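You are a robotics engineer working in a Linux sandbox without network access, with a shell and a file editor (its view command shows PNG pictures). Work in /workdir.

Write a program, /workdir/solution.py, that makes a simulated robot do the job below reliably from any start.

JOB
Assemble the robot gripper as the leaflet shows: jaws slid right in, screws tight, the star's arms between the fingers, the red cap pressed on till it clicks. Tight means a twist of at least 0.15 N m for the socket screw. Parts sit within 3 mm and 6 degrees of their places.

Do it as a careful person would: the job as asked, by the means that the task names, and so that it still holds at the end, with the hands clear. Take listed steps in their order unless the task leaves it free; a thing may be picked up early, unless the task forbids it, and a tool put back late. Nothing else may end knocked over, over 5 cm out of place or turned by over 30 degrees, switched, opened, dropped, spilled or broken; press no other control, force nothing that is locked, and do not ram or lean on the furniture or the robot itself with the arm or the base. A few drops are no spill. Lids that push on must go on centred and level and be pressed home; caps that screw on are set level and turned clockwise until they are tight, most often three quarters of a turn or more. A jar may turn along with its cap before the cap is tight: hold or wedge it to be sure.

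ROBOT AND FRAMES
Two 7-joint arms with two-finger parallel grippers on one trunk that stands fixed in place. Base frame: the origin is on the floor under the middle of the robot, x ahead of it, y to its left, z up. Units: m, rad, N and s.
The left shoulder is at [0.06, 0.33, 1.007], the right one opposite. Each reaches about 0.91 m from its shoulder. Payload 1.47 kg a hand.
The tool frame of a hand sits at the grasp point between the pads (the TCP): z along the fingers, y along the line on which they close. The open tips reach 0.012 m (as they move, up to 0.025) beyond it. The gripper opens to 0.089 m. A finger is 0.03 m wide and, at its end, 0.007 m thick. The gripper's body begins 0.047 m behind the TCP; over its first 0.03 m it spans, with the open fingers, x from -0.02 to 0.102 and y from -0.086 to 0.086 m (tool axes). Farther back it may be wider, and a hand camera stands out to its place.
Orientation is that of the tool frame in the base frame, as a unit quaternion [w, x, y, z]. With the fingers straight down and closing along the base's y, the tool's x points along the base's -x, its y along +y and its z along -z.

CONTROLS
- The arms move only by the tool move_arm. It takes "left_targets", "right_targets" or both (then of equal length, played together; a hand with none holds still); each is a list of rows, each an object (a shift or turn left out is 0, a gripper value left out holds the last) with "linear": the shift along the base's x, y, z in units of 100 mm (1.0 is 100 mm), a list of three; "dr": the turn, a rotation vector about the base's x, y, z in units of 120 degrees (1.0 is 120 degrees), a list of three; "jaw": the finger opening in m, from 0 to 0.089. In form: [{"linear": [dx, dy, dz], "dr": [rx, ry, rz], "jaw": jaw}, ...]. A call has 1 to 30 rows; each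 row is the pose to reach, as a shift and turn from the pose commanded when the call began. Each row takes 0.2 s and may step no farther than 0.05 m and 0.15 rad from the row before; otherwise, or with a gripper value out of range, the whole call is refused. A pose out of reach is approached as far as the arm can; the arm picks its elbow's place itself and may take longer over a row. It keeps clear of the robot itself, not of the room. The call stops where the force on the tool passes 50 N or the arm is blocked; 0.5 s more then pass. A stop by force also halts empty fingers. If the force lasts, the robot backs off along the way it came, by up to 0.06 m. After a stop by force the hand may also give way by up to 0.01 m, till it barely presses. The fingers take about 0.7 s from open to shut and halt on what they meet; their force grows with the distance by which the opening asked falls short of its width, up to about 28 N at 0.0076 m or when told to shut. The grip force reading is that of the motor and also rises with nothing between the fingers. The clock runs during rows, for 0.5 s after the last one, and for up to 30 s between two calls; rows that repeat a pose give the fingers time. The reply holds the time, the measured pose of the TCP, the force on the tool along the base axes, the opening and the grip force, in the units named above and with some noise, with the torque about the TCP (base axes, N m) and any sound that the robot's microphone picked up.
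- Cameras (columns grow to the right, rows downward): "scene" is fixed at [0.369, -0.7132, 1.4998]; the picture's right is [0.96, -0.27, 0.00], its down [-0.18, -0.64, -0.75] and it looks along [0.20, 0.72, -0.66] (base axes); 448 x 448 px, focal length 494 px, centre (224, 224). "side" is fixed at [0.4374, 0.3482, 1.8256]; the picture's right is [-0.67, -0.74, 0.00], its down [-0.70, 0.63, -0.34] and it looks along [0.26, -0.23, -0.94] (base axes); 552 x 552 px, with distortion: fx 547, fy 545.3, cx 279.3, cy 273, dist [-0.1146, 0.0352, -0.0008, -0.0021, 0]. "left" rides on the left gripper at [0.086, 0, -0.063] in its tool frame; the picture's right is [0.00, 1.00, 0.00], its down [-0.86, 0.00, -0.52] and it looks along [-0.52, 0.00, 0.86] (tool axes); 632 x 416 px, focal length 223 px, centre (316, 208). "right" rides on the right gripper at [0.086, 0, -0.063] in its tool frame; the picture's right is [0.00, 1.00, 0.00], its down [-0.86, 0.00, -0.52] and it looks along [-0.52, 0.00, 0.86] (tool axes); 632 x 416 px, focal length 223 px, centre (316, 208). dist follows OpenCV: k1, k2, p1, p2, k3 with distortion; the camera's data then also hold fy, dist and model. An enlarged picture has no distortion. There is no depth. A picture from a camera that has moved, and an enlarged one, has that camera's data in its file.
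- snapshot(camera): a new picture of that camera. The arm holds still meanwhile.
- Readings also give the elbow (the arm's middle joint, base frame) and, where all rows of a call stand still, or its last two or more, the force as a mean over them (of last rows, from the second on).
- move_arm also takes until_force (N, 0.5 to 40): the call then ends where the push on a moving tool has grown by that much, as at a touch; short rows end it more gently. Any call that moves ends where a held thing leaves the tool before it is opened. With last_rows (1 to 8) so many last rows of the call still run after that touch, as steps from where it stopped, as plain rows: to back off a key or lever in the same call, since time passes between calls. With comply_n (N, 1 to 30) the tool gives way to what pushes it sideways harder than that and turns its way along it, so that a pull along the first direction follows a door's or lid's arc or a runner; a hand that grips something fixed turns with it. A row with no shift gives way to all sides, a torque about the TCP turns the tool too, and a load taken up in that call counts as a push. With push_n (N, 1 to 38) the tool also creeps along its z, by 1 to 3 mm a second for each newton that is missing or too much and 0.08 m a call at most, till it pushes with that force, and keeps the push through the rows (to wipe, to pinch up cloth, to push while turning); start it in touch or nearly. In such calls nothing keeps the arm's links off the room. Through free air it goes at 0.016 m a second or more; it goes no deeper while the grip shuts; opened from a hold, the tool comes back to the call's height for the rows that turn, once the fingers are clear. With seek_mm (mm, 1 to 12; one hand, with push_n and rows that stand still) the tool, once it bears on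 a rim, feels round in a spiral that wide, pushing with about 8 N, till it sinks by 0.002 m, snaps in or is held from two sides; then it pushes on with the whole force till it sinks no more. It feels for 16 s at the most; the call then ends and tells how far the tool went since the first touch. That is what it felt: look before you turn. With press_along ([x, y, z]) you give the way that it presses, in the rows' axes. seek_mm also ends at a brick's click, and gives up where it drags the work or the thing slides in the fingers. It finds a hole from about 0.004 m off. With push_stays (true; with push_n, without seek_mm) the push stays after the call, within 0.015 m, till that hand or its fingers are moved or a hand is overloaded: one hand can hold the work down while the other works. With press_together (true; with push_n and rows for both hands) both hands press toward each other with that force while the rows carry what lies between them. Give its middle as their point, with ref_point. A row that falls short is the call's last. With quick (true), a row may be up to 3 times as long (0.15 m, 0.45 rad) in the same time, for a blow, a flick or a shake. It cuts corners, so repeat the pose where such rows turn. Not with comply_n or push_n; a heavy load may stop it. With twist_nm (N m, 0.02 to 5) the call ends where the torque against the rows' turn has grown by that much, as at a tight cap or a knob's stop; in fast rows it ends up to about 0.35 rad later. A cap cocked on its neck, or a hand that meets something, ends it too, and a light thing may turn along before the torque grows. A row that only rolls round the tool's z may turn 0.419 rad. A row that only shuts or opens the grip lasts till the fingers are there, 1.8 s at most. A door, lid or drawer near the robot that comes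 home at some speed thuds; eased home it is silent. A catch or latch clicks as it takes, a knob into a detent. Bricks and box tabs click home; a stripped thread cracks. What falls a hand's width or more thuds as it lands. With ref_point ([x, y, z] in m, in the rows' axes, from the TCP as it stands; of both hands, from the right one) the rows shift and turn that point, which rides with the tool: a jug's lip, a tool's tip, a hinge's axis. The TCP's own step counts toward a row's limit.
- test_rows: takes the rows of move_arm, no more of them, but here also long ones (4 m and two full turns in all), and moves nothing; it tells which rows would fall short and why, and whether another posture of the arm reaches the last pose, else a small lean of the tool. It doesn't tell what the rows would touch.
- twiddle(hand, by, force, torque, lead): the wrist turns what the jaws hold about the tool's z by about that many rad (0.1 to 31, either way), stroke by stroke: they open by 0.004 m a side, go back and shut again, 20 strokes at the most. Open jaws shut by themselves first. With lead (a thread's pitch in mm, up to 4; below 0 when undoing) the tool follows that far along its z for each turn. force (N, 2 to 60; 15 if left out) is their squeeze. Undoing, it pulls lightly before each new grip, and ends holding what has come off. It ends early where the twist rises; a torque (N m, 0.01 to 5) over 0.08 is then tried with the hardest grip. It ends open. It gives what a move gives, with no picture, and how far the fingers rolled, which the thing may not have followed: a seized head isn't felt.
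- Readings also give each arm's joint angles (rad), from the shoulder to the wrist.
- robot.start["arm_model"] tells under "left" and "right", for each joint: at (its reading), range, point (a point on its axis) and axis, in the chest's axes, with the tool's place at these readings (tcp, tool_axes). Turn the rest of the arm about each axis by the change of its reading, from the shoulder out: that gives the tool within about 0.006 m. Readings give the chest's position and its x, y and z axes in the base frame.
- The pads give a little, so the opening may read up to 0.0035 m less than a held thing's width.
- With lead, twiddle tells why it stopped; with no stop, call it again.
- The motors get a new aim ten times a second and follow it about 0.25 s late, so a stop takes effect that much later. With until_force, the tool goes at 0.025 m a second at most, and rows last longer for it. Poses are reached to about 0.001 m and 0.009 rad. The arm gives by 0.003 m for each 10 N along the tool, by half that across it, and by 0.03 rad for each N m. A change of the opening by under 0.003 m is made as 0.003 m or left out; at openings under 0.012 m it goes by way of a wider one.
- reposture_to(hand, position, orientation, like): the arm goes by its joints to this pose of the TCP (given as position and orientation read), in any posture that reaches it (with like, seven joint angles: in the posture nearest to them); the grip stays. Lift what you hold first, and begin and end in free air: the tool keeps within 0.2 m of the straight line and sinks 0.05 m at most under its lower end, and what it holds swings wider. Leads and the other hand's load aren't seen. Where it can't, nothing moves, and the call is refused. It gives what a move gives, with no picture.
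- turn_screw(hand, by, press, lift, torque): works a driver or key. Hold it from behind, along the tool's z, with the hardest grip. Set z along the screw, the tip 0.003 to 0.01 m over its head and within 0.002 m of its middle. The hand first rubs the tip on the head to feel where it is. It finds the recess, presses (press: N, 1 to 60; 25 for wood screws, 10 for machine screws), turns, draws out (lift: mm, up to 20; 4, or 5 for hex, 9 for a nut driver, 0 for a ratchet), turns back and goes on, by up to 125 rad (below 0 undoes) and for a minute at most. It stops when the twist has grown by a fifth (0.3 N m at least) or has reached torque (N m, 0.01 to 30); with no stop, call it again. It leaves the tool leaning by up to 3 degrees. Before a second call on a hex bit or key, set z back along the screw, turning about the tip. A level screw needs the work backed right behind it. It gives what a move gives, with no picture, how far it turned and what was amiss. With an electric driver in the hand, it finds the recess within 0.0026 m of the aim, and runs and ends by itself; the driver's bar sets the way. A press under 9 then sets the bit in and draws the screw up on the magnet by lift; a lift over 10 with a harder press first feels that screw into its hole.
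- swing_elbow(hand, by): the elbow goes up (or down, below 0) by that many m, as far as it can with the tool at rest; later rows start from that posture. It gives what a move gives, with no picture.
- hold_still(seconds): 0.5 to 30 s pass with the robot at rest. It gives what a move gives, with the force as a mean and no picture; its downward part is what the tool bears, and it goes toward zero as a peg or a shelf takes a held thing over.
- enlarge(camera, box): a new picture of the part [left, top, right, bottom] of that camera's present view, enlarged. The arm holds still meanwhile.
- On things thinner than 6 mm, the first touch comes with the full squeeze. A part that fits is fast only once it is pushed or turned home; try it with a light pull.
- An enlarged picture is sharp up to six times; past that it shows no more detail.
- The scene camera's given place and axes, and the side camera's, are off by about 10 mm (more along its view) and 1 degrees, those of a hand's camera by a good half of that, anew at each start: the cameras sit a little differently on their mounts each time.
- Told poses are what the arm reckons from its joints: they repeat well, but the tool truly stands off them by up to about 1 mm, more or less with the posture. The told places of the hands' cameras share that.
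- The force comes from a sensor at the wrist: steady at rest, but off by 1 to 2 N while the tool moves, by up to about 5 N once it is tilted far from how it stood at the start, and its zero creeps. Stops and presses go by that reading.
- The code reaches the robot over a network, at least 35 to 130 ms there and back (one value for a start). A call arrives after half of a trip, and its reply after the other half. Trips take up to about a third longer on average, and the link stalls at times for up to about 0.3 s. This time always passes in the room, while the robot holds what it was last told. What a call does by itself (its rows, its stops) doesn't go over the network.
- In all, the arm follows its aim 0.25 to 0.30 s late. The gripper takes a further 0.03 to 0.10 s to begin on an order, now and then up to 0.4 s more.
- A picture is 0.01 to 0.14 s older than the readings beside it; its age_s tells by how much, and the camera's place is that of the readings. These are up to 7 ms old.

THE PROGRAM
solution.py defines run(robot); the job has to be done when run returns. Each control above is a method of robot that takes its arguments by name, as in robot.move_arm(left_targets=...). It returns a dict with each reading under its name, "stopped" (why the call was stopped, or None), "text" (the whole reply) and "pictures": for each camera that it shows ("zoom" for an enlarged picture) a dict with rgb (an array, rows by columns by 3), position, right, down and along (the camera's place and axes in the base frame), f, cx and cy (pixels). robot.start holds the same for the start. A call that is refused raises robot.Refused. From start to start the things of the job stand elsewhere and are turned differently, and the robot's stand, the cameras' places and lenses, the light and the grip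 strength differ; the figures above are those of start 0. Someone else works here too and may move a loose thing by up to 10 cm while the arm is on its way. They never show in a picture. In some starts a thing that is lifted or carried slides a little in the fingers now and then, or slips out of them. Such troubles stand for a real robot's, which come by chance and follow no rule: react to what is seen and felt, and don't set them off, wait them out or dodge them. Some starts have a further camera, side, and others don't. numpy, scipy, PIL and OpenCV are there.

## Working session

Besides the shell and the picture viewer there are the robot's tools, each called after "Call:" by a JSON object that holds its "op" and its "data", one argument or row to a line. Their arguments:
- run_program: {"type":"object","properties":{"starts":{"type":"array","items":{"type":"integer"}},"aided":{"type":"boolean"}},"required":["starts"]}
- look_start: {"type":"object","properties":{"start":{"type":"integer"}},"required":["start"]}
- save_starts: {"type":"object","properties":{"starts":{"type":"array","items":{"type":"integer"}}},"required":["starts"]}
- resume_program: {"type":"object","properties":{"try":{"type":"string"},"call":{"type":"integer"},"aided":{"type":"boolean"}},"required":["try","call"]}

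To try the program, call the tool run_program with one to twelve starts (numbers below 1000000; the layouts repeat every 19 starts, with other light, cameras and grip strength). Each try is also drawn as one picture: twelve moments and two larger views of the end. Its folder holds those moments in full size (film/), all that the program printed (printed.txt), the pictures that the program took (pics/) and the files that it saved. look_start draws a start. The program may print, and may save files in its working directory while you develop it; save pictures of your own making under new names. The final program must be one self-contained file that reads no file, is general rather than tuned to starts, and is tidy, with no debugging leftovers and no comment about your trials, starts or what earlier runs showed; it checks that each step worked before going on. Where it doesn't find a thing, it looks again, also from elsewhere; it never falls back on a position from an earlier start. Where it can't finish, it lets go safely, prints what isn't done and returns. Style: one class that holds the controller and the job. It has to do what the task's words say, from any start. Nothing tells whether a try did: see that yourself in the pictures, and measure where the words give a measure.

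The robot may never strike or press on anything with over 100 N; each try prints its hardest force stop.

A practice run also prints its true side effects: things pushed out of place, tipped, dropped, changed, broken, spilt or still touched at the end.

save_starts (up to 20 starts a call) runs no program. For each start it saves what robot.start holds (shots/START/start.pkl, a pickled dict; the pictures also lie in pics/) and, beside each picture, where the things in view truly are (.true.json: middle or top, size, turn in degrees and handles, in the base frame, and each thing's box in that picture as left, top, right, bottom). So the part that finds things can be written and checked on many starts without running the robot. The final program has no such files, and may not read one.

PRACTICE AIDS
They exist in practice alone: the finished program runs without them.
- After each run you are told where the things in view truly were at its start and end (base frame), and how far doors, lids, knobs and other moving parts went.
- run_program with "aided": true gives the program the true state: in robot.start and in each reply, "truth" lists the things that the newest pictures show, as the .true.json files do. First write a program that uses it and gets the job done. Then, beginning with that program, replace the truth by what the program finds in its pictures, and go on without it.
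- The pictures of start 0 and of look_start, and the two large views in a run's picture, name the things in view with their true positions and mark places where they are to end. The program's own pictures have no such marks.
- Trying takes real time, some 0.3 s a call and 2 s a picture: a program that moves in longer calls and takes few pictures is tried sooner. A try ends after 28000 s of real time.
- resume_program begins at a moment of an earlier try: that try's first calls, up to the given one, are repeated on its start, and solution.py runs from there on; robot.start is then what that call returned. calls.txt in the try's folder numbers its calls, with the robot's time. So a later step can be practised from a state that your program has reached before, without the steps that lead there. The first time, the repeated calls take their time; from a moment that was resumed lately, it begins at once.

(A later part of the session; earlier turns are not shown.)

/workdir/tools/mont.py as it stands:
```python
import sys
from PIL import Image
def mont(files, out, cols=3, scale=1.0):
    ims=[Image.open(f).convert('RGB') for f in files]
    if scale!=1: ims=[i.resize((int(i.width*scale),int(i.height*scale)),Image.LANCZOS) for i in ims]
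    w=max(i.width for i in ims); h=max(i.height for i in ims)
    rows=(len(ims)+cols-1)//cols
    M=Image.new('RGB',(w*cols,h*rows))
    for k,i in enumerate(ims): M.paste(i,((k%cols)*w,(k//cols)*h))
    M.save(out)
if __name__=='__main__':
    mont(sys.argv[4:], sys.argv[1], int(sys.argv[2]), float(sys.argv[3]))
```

View /workdir/v/a.png

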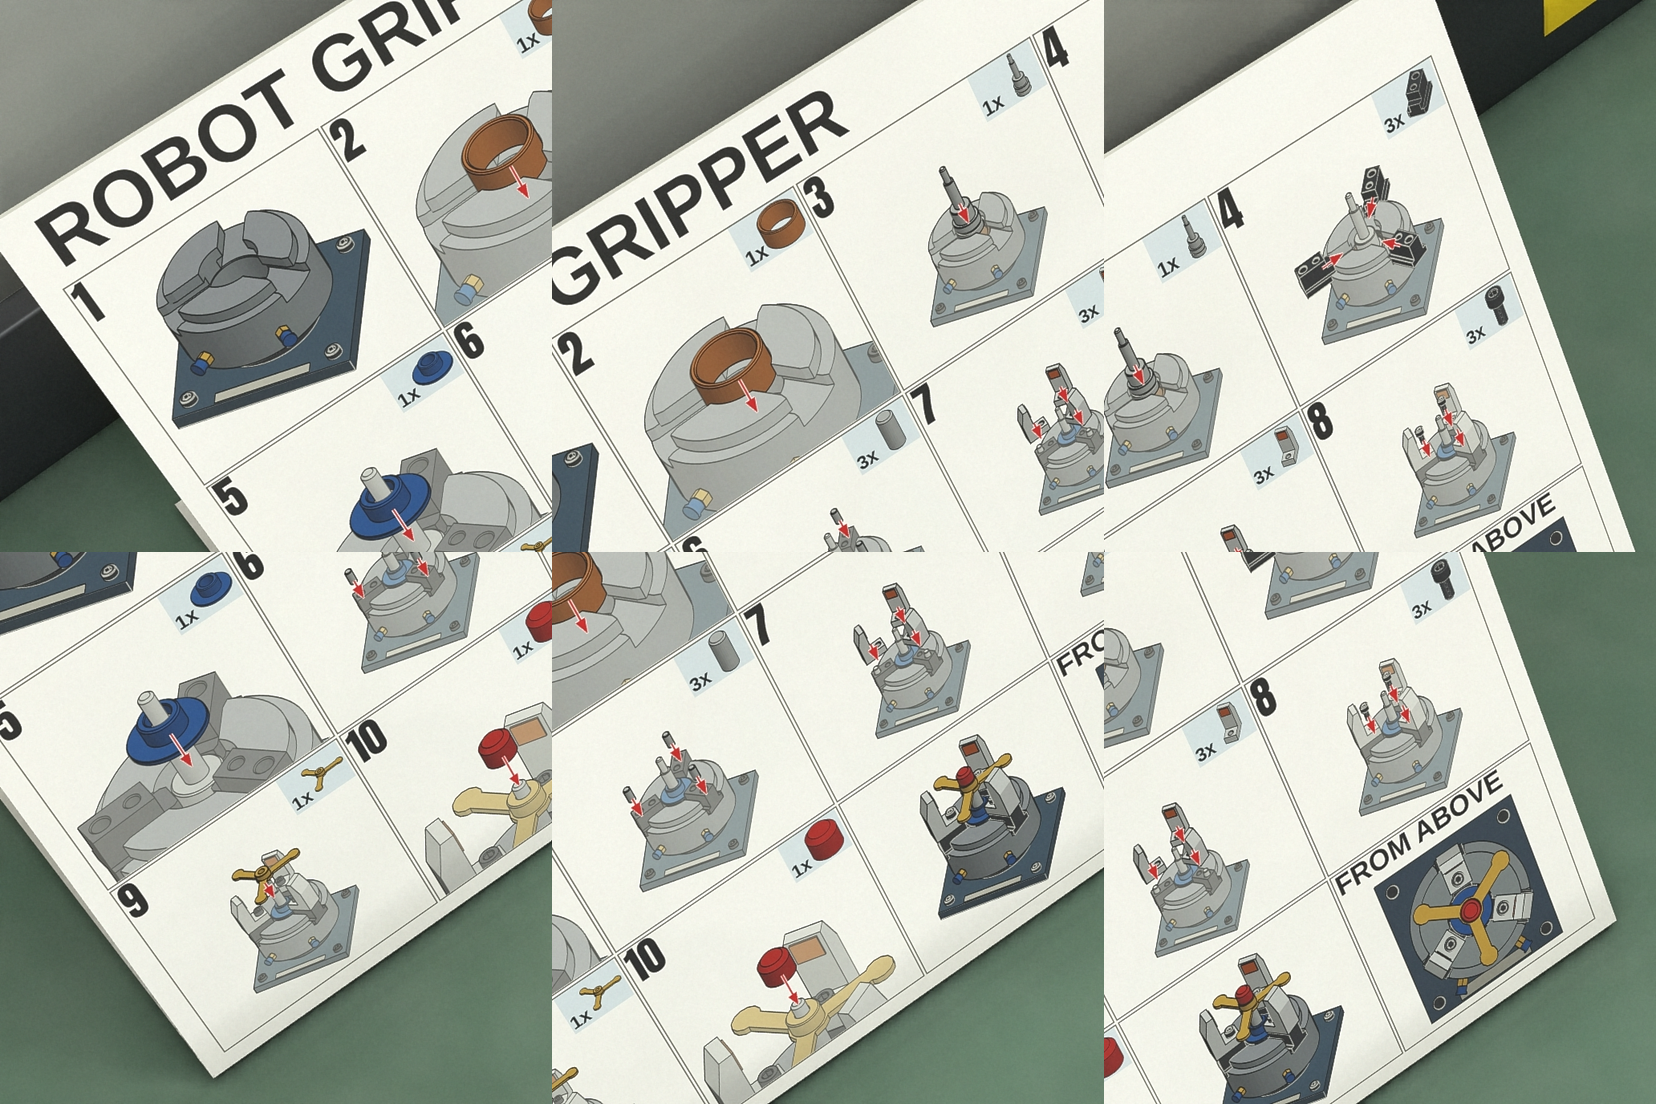

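View /workdir/v/b.png

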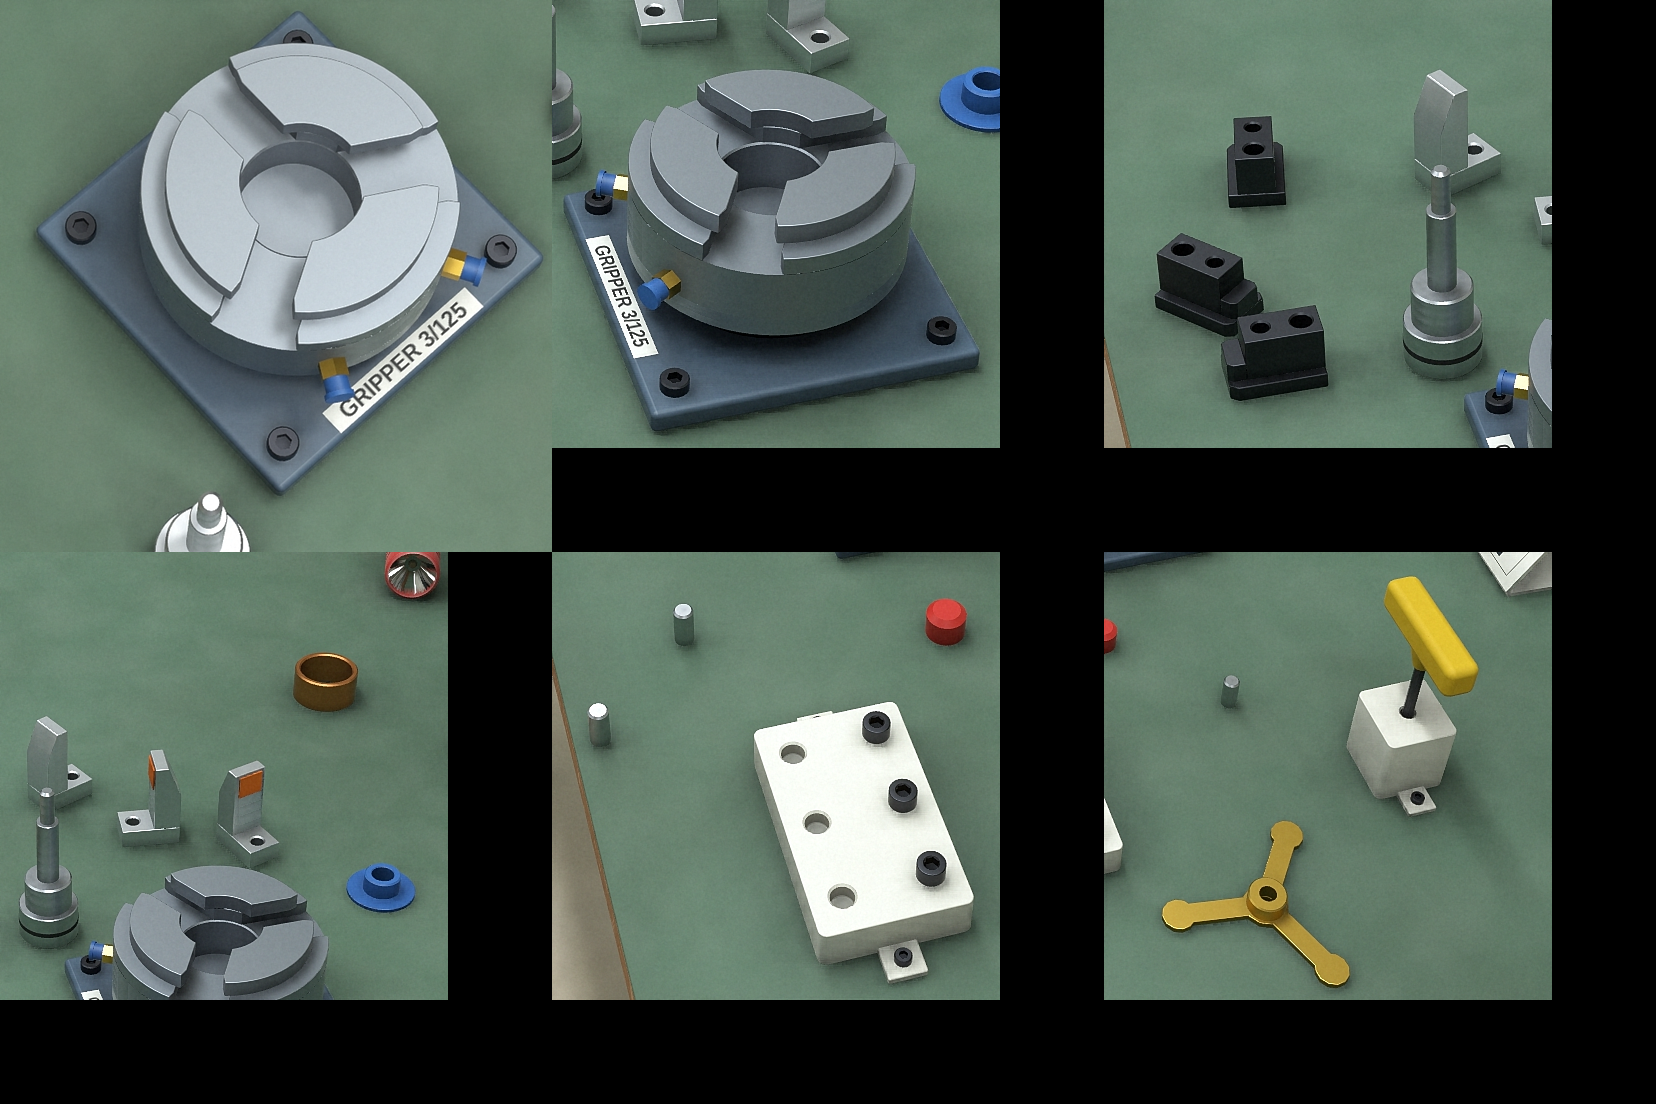

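```bash
cd /workdir; python3 tools/mont.py v/a.png 4 1 $(for i in 1 2 3 4 5 6 7 8 9 10 11 12; do echo shots/$i/pics/000_scene.png; done); python3 - <<'EOF'
import pickle, json, glob, numpy as np
for s in range(19):
    d=pickle.load(open(f'shots/{s}/start.pkl','rb'))
    th={}
    for f in glob.glob(f'shots/{s}/pics/*.true.json'):
        for t in json.load(open(f))['things']:
            th[(t['name'],tuple(t['centre']))]=t
    print(s, d['left_position'], d['right_position'], d['chest position'], {k:(v['rgb'].shape[:2],v['f']) for k,v in d['pictures'].items()})
    print('   ', '; '.join(f"{k[0].split()[-1]} {k[1][0]:.2f},{k[1][1]:.2f}" for k in sorted(th)), 'z', set(t['foot_top_z'][0] for t in th.values()), set(t['tilt'] for t in th.values()))
    if s==0: print(d['arm_model']); sz0={k[0]:t['size'] for k,t in th.items()}
    for k,t in th.items():
        if t['size']!=sz0.get(k[0]): print('    size',k[0],t['size'])
EOF
```

```text
0 [0.387, 0.2531, 1.0815] [0.3761, -0.11, 1.1178] [-0.0, 0.0, 1.007] {'scene': ((448, 448), 493.8), 'right': ((416, 632), 223.4), 'left': ((416, 632), 223.4), 'side': ((552, 552), 547.0)}
    finger 0.63,0.31; finger 0.68,0.25; finger 0.74,0.22; jaw 0.48,0.23; jaw 0.51,0.17; jaw 0.53,0.33; cover 0.81,0.15; star 0.66,-0.29; sleeve 0.86,0.38; pin 0.44,-0.11; pin 0.50,-0.06; pin 0.69,-0.15; piston 0.59,0.17; screw 0.56,-0.23; screw 0.56,-0.20; screw 0.56,-0.15 z {0.74, 0.744} {0}
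{'left': {'at': [1.44199, -0.81891, -0.77423, 2.12965, -0.54175, 1.65318, -2.33857], 'range': [[-3.05433, 3.05433], [-2.02458, 2.05949], [-3.05433, 3.05433], [-0.05236, 3.15905], [-3.05433, 3.05433], [-1.65806, 3.10669], [-3.05433, 3.05433]], 'point': [[0.06, 0.33, 0.0], [0.06, 0.33, 0.0], [0.0325, 0.5422, 0.2001], [0.0722, 0.5215, 0.2275], [0.3337, 0.3068, 0.3215], [0.3337, 0.3068, 0.3215], [0.3865, 0.2524, 0.2244]], 'axis': [[0.0, 0.0, -1.0], [0.9917, 0.1285, 0.0], [0.0938, -0.7244, -0.683], [0.6477, 0.5654, -0.5107], [-0.6908, 0.7185, -0.0806], [0.7206, 0.6933, 0.0038], [-0.0015, -0.0039, 1.0]], 'slides': [False, False, False, False, False, False, False], 'tcp': [0.3868, 0.253, 0.0746], 'tool_axes': [[-1.0, 0.0017, -0.0015], [0.0017, 1.0, 0.0039], [0.0015, 0.0039, -1.0]]}, 'right': {'at': [0.98279, -0.31748, -0.30264, 1.91532, -0.09338, 1.52978, -2.44241], 'range': [[-3.05433, 3.05433], [-2.02458, 2.05949], [-3.05433, 3.05433], [-0.05236, 3.15905], [-3.05433, 3.05433], [-1.65806, 3.10669], [-3.05433, 3.05433]], 'point': [[0.06, -0.33, 0.0], [0.06, -0.33, 0.0], [0.0093, -0.4061, 0.2784], [0.0487, -0.3752, 0.294], [0.3179, -0.1587, 0.3572], [0.3179, -0.1587, 0.3572], [0.3762, -0.1098, 0.2603]], 'axis': [[0.0, 0.0, 1.0], [-0.832, 0.5548, 0.0], [-0.1731, -0.2597, 0.9501], [-0.6371, 0.7652, 0.093], [0.7655, 0.6422, -0.0405], [-0.6428, 0.7661, -0.0001], [0.0004, 0.0002, -1.0]], 'slides': [False, False, False, False, False, False, False], 'tcp': [0.3762, -0.1098, 0.1105], 'tool_axes': [[-1.0, 0.001, -0.0004], [0.001, 1.0, 0.0002], [0.0004, 0.0002, -1.0]]}}
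1 [0.3649, 0.141, 1.0907] [0.3606, -0.1522, 1.1104] [-0.0001, -0.0001, 1.007] {'scene': ((448, 448), 615.4), 'right': ((416, 632), 223.4), 'left': ((416, 632), 223.4), 'side': ((552, 552), 468.4)}
    finger 0.53,0.03; finger 0.62,0.14; finger 0.72,0.26; jaw 0.49,0.10; jaw 0.49,0.22; jaw 0.55,0.35; cover 0.51,-0.11; star 0.66,-0.40; sleeve 0.79,0.15; pin 0.66,0.04; pin 0.67,-0.15; pin 0.75,-0.23; piston 0.70,0.37; screw 0.56,-0.34; screw 0.56,-0.29; screw 0.56,-0.26 z {0.74, 0.744} {0}
2 [0.5207, 0.0862, 1.028] [0.3957, -0.2396, 1.0477] [-0.0, 0.0, 1.0069] {'scene': ((448, 448), 451.6), 'right': ((416, 632), 223.4), 'left': ((416, 632), 223.4), 'side': ((552, 552), 484.8)}
    finger 0.60,0.09; finger 0.69,0.19; finger 0.69,0.08; jaw 0.43,0.16; jaw 0.45,0.06; jaw 0.47,-0.01; cover 0.62,-0.22; star 0.61,-0.45; sleeve 0.76,-0.01; pin 0.41,-0.16; pin 0.42,-0.35; pin 0.59,-0.54; piston 0.72,-0.15; screw 0.52,-0.39; screw 0.52,-0.34; screw 0.53,-0.30 z {0.74, 0.742, 0.744} {0, 2}
3 [0.3825, 0.2605, 1.0943] [0.4372, -0.1519, 1.0341] [0.0, -0.0001, 1.0072] {'scene': ((448, 448), 422.3), 'right': ((416, 632), 223.4), 'left': ((416, 632), 223.4), 'side': ((552, 552), 477.4)}
    finger 0.48,0.34; finger 0.59,0.26; finger 0.62,0.15; jaw 0.37,0.16; jaw 0.37,0.31; jaw 0.40,0.22; cover 0.36,0.08; star 0.49,-0.36; sleeve 0.39,0.44; pin 0.38,0.02; pin 0.39,-0.34; pin 0.53,-0.27; piston 0.68,0.04; screw 0.41,-0.28; screw 0.41,-0.24; screw 0.41,-0.20 z {0.74, 0.738, 0.744} {0, 90}
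4 [0.4286, 0.3264, 1.0283] [0.3977, -0.545, 1.059] [0.0001, 0.0001, 1.0069] {'scene': ((448, 448), 592.8), 'right': ((416, 632), 223.4), 'left': ((416, 632), 223.4), 'side': ((552, 552), 486.2)}
    finger 0.72,0.30; finger 0.73,0.18; finger 0.77,0.31; jaw 0.55,0.29; jaw 0.57,0.41; jaw 0.61,0.22; cover 0.56,0.07; star 0.71,-0.32; sleeve 0.76,0.41; pin 0.49,0.09; pin 0.74,-0.34; pin 0.74,-0.17; piston 0.83,0.17; screw 0.61,-0.23; screw 0.61,-0.20; screw 0.61,-0.15 z {0.74, 0.744} {0}
5 [0.441, 0.2474, 1.031] [0.3577, -0.1592, 1.1023] [0.0001, 0.0001, 1.0069] {'scene': ((448, 448), 615.4), 'right': ((416, 632), 223.4), 'left': ((416, 632), 223.4), 'side': ((552, 552), 660.8)}
    finger 0.47,0.19; finger 0.48,0.31; finger 0.51,0.25; jaw 0.31,0.34; jaw 0.32,0.27; jaw 0.38,0.15; cover 0.56,-0.19; star 0.42,-0.38; sleeve 0.59,0.02; pin 0.37,-0.13; pin 0.42,-0.34; pin 0.54,-0.38; piston 0.56,0.17; screw 0.36,-0.28; screw 0.36,-0.24; screw 0.36,-0.20 z {0.74, 0.744} {0}
6 [0.4446, 0.1291, 1.0318] [0.3729, -0.274, 1.1095] [0.0001, -0.0001, 1.0069] {'scene': ((448, 448), 609.9), 'right': ((416, 632), 223.4), 'left': ((416, 632), 223.4), 'side': ((552, 552), 459.6)}
    finger 0.59,0.11; finger 0.68,0.09; finger 0.69,0.20; jaw 0.44,0.09; jaw 0.51,0.09; jaw 0.54,0.23; cover 0.73,-0.20; star 0.60,-0.47; sleeve 0.74,0.01; pin 0.39,-0.09; pin 0.49,-0.12; pin 0.69,-0.51; piston 0.47,-0.05; screw 0.52,-0.39; screw 0.52,-0.34; screw 0.52,-0.26 z {0.74, 0.734, 0.744} {0, 80}
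7 [0.4166, 0.2008, 1.0208] [0.4365, -0.1547, 1.0703] [0.0001, -0.0001, 1.007] {'scene': ((448, 448), 471.1), 'right': ((416, 632), 223.4), 'left': ((416, 632), 223.4), 'side': ((552, 552), 519.7)}
    finger 0.71,0.34; finger 0.73,0.12; finger 0.75,0.23; jaw 0.59,0.20; jaw 0.60,0.13; jaw 0.63,0.30; cover 0.84,0.05; star 0.70,-0.41; sleeve 0.58,-0.01; pin 0.50,-0.10; pin 0.54,-0.31; pin 0.76,-0.30; piston 0.83,0.22; screw 0.61,-0.34; screw 0.61,-0.29; screw 0.61,-0.26 z {0.74, 0.744} {0}
8 [0.4715, 0.251, 1.0157] [0.4175, -0.2001, 1.043] [0.0001, -0.0001, 1.007] {'scene': ((448, 448), 495.2), 'right': ((416, 632), 223.4), 'left': ((416, 632), 223.4), 'side': ((552, 552), 582.6)}
    finger 0.55,0.24; finger 0.57,0.38; finger 0.57,0.18; jaw 0.45,0.34; jaw 0.47,0.22; jaw 0.51,0.12; cover 0.69,-0.08; star 0.53,-0.39; sleeve 0.69,0.05; pin 0.38,0.08; pin 0.43,-0.15; pin 0.61,-0.36; piston 0.72,0.19; screw 0.47,-0.24; screw 0.47,-0.20; screw 0.47,-0.31 z {0.74, 0.744, 0.742} {0, 3}
9 [0.3873, 0.2544, 1.1203] [0.3878, -0.0559, 1.0769] [0.0001, 0.0, 1.0068] {'scene': ((448, 448), 406.5), 'right': ((416, 632), 223.4), 'left': ((416, 632), 223.4), 'side': ((552, 552), 530.4)}
    finger 0.59,0.26; finger 0.60,0.42; finger 0.64,0.35; jaw 0.39,0.18; jaw 0.42,0.40; jaw 0.49,0.21; cover 0.60,0.17; star 0.57,-0.35; sleeve 0.48,0.50; pin 0.37,-0.14; pin 0.50,-0.23; pin 0.61,-0.25; piston 0.67,-0.11; screw 0.47,-0.23; screw 0.47,-0.15; screw 0.48,-0.19 z {0.74, 0.744, 0.742} {0, 2}
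10 [0.3866, 0.0596, 1.0624] [0.4302, -0.3426, 1.0765] [-0.0001, -0.0001, 1.0069] {'scene': ((448, 448), 457.2), 'right': ((416, 632), 223.4), 'left': ((416, 632), 223.4), 'side': ((552, 552), 405.0)}
    finger 0.51,0.06; finger 0.61,0.12; finger 0.64,0.23; jaw 0.42,0.12; jaw 0.43,0.02; jaw 0.43,0.20; cover 0.36,-0.35; star 0.57,-0.55; sleeve 0.74,0.15; pin 0.43,-0.15; pin 0.58,-0.32; pin 0.59,-0.59; piston 0.64,0.01; screw 0.47,-0.43; screw 0.47,-0.40; screw 0.47,-0.35 z {0.74, 0.744} {0}
11 [0.3927, 0.2443, 1.0504] [0.4513, -0.1036, 1.035] [-0.0002, -0.0, 1.0068] {'scene': ((448, 448), 467.7), 'right': ((416, 632), 223.4), 'left': ((416, 632), 223.4), 'side': ((552, 552), 606.3)}
    finger 0.68,0.25; finger 0.69,0.43; finger 0.77,0.27; jaw 0.49,0.23; jaw 0.53,0.31; jaw 0.60,0.24; cover 0.77,0.16; star 0.65,-0.29; sleeve 0.59,0.18; pin 0.46,-0.13; pin 0.54,-0.09; pin 0.76,-0.08; piston 0.54,0.04; screw 0.55,-0.14; screw 0.56,-0.23; screw 0.56,-0.20 z {0.74, 0.744} {0}
12 [0.4229, 0.1865, 1.0318] [0.3479, -0.1799, 1.1099] [0.0, 0.0001, 1.0071] {'scene': ((448, 448), 444.3), 'right': ((416, 632), 223.4), 'left': ((416, 632), 223.4), 'side': ((552, 552), 479.1)}
    finger 0.61,0.28; finger 0.62,0.15; finger 0.65,0.08; jaw 0.48,0.06; jaw 0.50,0.12; jaw 0.54,0.26; cover 0.72,0.01; star 0.60,-0.43; sleeve 0.74,0.32; pin 0.56,0.05; pin 0.62,-0.12; pin 0.67,-0.32; piston 0.70,0.15; screw 0.52,-0.34; screw 0.52,-0.29; screw 0.52,-0.26 z {0.74, 0.752, 0.744} {0}
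13 [0.3875, 0.0562, 1.073] [0.4393, -0.3697, 1.045] [0.0001, 0.0, 1.007] {'scene': ((448, 448), 453.3), 'right': ((416, 632), 223.4), 'left': ((416, 632), 223.4), 'side': ((552, 552), 628.1)}
    finger 0.49,0.04; finger 0.54,0.18; finger 0.64,0.12; jaw 0.40,0.01; jaw 0.46,0.17; jaw 0.56,-0.04; cover 0.70,-0.29; star 0.53,-0.52; sleeve 0.48,-0.03; pin 0.34,-0.44; pin 0.52,-0.46; pin 0.52,-0.38; piston 0.64,0.21; screw 0.47,-0.43; screw 0.47,-0.40; screw 0.47,-0.35 z {0.74, 0.744} {0}
14 [0.3797, 0.0955, 1.065] [0.394, -0.2415, 1.0687] [-0.0, 0.0002, 1.0071] {'scene': ((448, 448), 451.0), 'right': ((416, 632), 223.4), 'left': ((416, 632), 223.4), 'side': ((552, 552), 488.6)}
    finger 0.61,0.10; finger 0.68,0.13; finger 0.78,0.25; jaw 0.52,0.11; jaw 0.54,0.30; jaw 0.58,0.01; cover 0.81,-0.15; star 0.70,-0.49; sleeve 0.54,0.22; pin 0.49,0.03; pin 0.50,-0.36; pin 0.78,-0.28; piston 0.70,0.22; screw 0.56,-0.39; screw 0.56,-0.34; screw 0.56,-0.30 z {0.74, 0.744} {0}
15 [0.3524, 0.1707, 1.1018] [0.3413, -0.192, 1.1145] [0.0001, -0.0002, 1.0069] {'scene': ((448, 448), 533.8), 'right': ((416, 632), 223.4), 'left': ((416, 632), 223.4), 'side': ((552, 552), 574.5)}
    finger 0.53,0.38; finger 0.68,0.15; finger 0.70,0.21; jaw 0.45,0.06; jaw 0.46,0.27; jaw 0.49,0.15; cover 0.69,-0.16; star 0.59,-0.34; sleeve 0.78,-0.04; pin 0.60,-0.44; pin 0.62,0.07; pin 0.64,-0.18; piston 0.74,0.08; screw 0.52,-0.28; screw 0.52,-0.24; screw 0.52,-0.20 z {0.74, 0.752, 0.744} {0}
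16 [0.3776, 0.1047, 1.0928] [0.404, -0.2255, 1.036] [0.0, -0.0001, 1.007] {'scene': ((448, 448), 577.3), 'right': ((416, 632), 223.4), 'left': ((416, 632), 223.4), 'side': ((552, 552), 658.4)}
    finger 0.55,-0.01; finger 0.55,0.15; finger 0.63,0.02; jaw 0.46,0.12; jaw 0.48,0.02; jaw 0.56,0.26; cover 0.51,-0.50; star 0.62,-0.54; sleeve 0.39,0.25; pin 0.45,-0.48; pin 0.56,-0.41; pin 0.64,-0.41; piston 0.44,-0.04; screw 0.47,-0.43; screw 0.47,-0.40; screw 0.47,-0.35 z {0.74, 0.744} {0}
17 [0.4342, 0.1597, 1.0491] [0.3773, -0.105, 1.0751] [0.0, 0.0001, 1.007] {'scene': ((448, 448), 405.9), 'right': ((416, 632), 223.4), 'left': ((416, 632), 223.4), 'side': ((552, 552), 472.0)}
    finger 0.55,0.31; finger 0.58,0.21; finger 0.66,0.10; jaw 0.43,0.15; jaw 0.45,0.21; jaw 0.49,0.29; cover 0.50,-0.17; star 0.56,-0.38; sleeve 0.62,0.28; pin 0.43,-0.40; pin 0.50,-0.42; pin 0.60,-0.49; piston 0.44,0.07; screw 0.47,-0.34; screw 0.47,-0.29; screw 0.47,-0.26 z {0.74, 0.744} {0}
18 [0.3675, 0.135, 1.076] [0.4167, -0.2012, 1.0759] [0.0, -0.0001, 1.007] {'scene': ((448, 448), 615.4), 'right': ((416, 632), 223.4), 'left': ((416, 632), 223.4), 'side': ((552, 552), 567.2)}
    finger 0.60,0.17; finger 0.64,0.08; finger 0.75,0.02; jaw 0.44,0.08; jaw 0.53,0.29; jaw 0.53,0.07; cover 0.76,-0.06; star 0.59,-0.42; sleeve 0.77,0.15; pin 0.46,-0.15; pin 0.51,-0.22; pin 0.66,-0.18; piston 0.69,0.15; screw 0.52,-0.39; screw 0.52,-0.34; screw 0.52,-0.30 z {0.74, 0.744} {0}
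```

View /workdir/v/a.png

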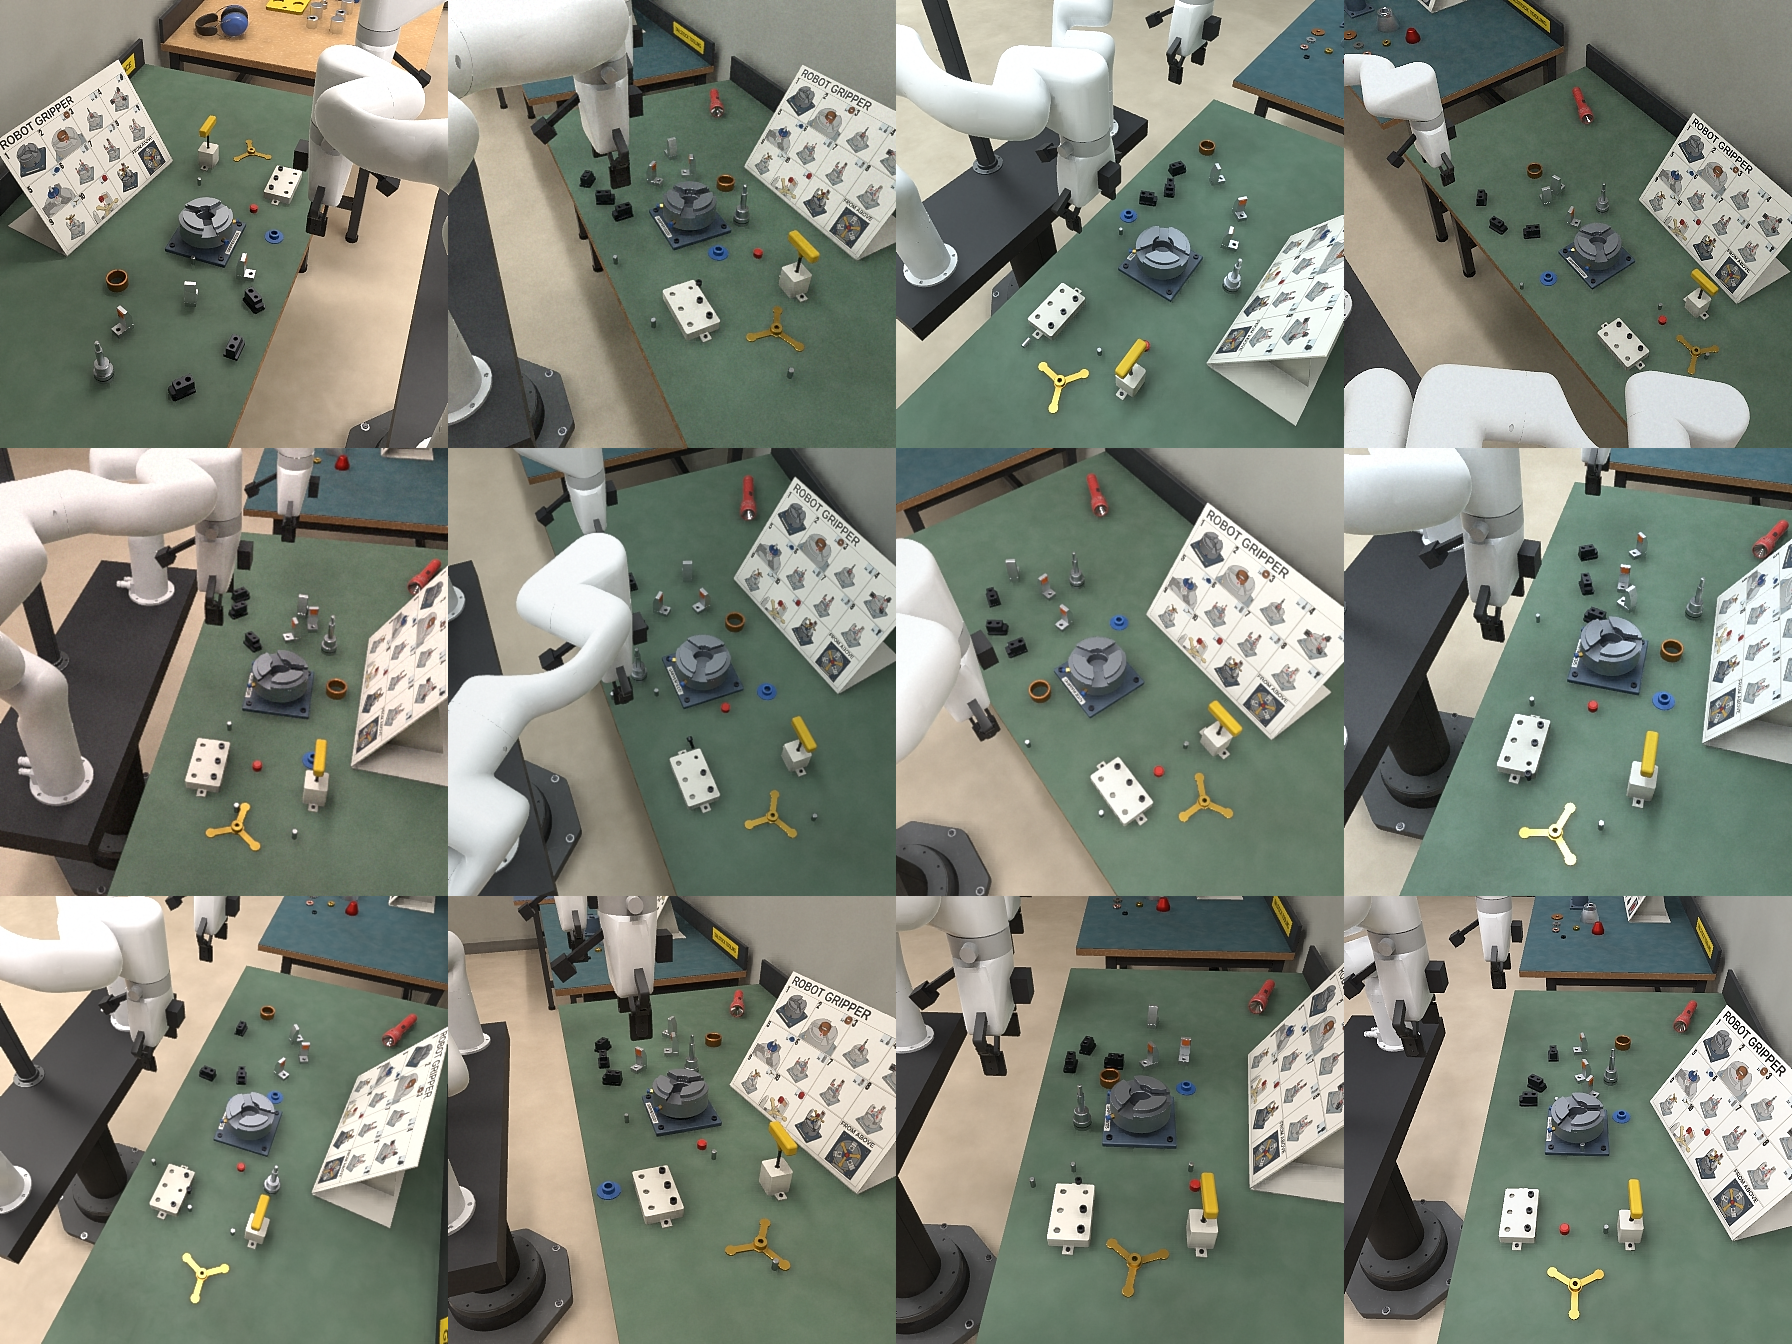

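```bash
cd /workdir; python3 - <<'EOF'
import pickle, json, glob, numpy as np
T={}
for s in range(19):
    th={}
    for f in glob.glob(f'shots/{s}/pics/*.true.json'):
        for t in json.load(open(f))['things']:
            th[(t['name'],tuple(t['centre']))]=t
    T[s]=list(th.values())
    sc=[t for t in T[s] if 'screw' in t['name']]
    print(s,[(t['centre'],t['yaw'],t['tilt']) for t in sc])
    for t in T[s]:
        if 'screw' not in t['name'] and (t['tilt'] or t['foot_top_z'][0]!=0.74): print('    ',t)
pickle.dump(T,open('truth0.pkl','wb'))
EOF
cat > solution.py <<'EOF'
import numpy as np
def proj(c,p):
    d=np.array(p)-c['position']; z=d@c['along']
    return c['cx']+c['f']*(d@c['right'])/z, c['cy']+c['f']*(d@c['down'])/z
def run(robot):
    sc=[t['centre'] for t in robot.start['truth'] if 'screw' in t['name']]
    m=np.median(sc,axis=0)-[0.02,0,0]
    for cam in ('scene','side'):
        c=robot.start['pictures'][cam]
        u,v=proj(c,m)
        h=c['f']*0.12/np.linalg.norm(m-c['position'])
        n=c['rgb'].shape[0]
        robot.enlarge(camera=cam,box=[int(max(0,u-h)),int(max(0,v-h)),int(min(n,u+h)),int(min(n,v+h))])
EOF
```

```text
0 [([0.565, -0.155, 0.758], -90.0, 0), ([0.565, -0.195, 0.758], -90.0, 0), ([0.565, -0.235, 0.758], -90.0, 0)]
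1 [([0.565, -0.255, 0.758], -90.0, 0), ([0.565, -0.295, 0.758], -90.0, 0), ([0.565, -0.335, 0.758], -90.0, 0)]
2 [([0.533, -0.303, 0.756], 48.0, 2), ([0.515, -0.345, 0.758], -90.0, 0), ([0.515, -0.385, 0.758], -90.0, 0)]
3 [([0.415, -0.205, 0.758], -90.0, 0), ([0.415, -0.245, 0.758], -90.0, 0), ([0.415, -0.285, 0.758], -90.0, 0)]
     {'name': 'dowel pin', 'centre': [0.389, -0.339, 0.745], 'size': [0.01, 0.01, 0.022], 'yaw': 2.0, 'tilt': 90, 'foot_top_z': [0.738, 0.752]}
4 [([0.615, -0.155, 0.758], -90.0, 0), ([0.615, -0.195, 0.758], -90.0, 0), ([0.615, -0.235, 0.758], -90.0, 0)]
5 [([0.365, -0.205, 0.758], -90.0, 0), ([0.365, -0.245, 0.758], -90.0, 0), ([0.365, -0.285, 0.758], -90.0, 0)]
6 [([0.52, -0.262, 0.745], 170.0, 80), ([0.515, -0.345, 0.758], -90.0, 0), ([0.515, -0.385, 0.758], -90.0, 0)]
7 [([0.615, -0.255, 0.758], -90.0, 0), ([0.615, -0.295, 0.758], -90.0, 0), ([0.615, -0.335, 0.758], -90.0, 0)]
8 [([0.465, -0.205, 0.758], -90.0, 0), ([0.465, -0.245, 0.758], -90.0, 0), ([0.47, -0.307, 0.756], -120.0, 3)]
9 [([0.465, -0.155, 0.758], -90.0, 0), ([0.484, -0.187, 0.756], -37.0, 2), ([0.465, -0.235, 0.758], -90.0, 0)]
10 [([0.465, -0.355, 0.758], -90.0, 0), ([0.465, -0.395, 0.758], -90.0, 0), ([0.465, -0.435, 0.758], -90.0, 0)]
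11 [([0.55, -0.135, 0.758], -71.0, 0), ([0.565, -0.195, 0.758], -90.0, 0), ([0.565, -0.235, 0.758], -90.0, 0)]
12 [([0.515, -0.255, 0.758], -90.0, 0), ([0.515, -0.295, 0.758], -90.0, 0), ([0.515, -0.335, 0.758], -90.0, 0)]
     {'name': 'dowel pin', 'centre': [0.622, -0.117, 0.763], 'size': [0.01, 0.01, 0.022], 'yaw': -81.0, 'tilt': 0, 'foot_top_z': [0.752, 0.774]}
13 [([0.465, -0.355, 0.758], -90.0, 0), ([0.465, -0.395, 0.758], -90.0, 0), ([0.465, -0.435, 0.758], -90.0, 0)]
14 [([0.565, -0.305, 0.758], -90.0, 0), ([0.565, -0.345, 0.758], -90.0, 0), ([0.565, -0.385, 0.758], -90.0, 0)]
15 [([0.515, -0.205, 0.758], -90.0, 0), ([0.515, -0.245, 0.758], -90.0, 0), ([0.515, -0.285, 0.758], -90.0, 0)]
     {'name': 'dowel pin', 'centre': [0.619, 0.066, 0.763], 'size': [0.01, 0.01, 0.022], 'yaw': 79.0, 'tilt': 0, 'foot_top_z': [0.752, 0.774], 'box': [272, 240, 277, 249]}
16 [([0.465, -0.355, 0.758], -90.0, 0), ([0.465, -0.395, 0.758], -90.0, 0), ([0.465, -0.435, 0.758], -90.0, 0)]
17 [([0.465, -0.255, 0.758], -90.0, 0), ([0.465, -0.295, 0.758], -90.0, 0), ([0.465, -0.335, 0.758], -90.0, 0)]
18 [([0.515, -0.305, 0.758], -90.0, 0), ([0.515, -0.345, 0.758], -90.0, 0), ([0.515, -0.385, 0.758], -90.0, 0)]
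```

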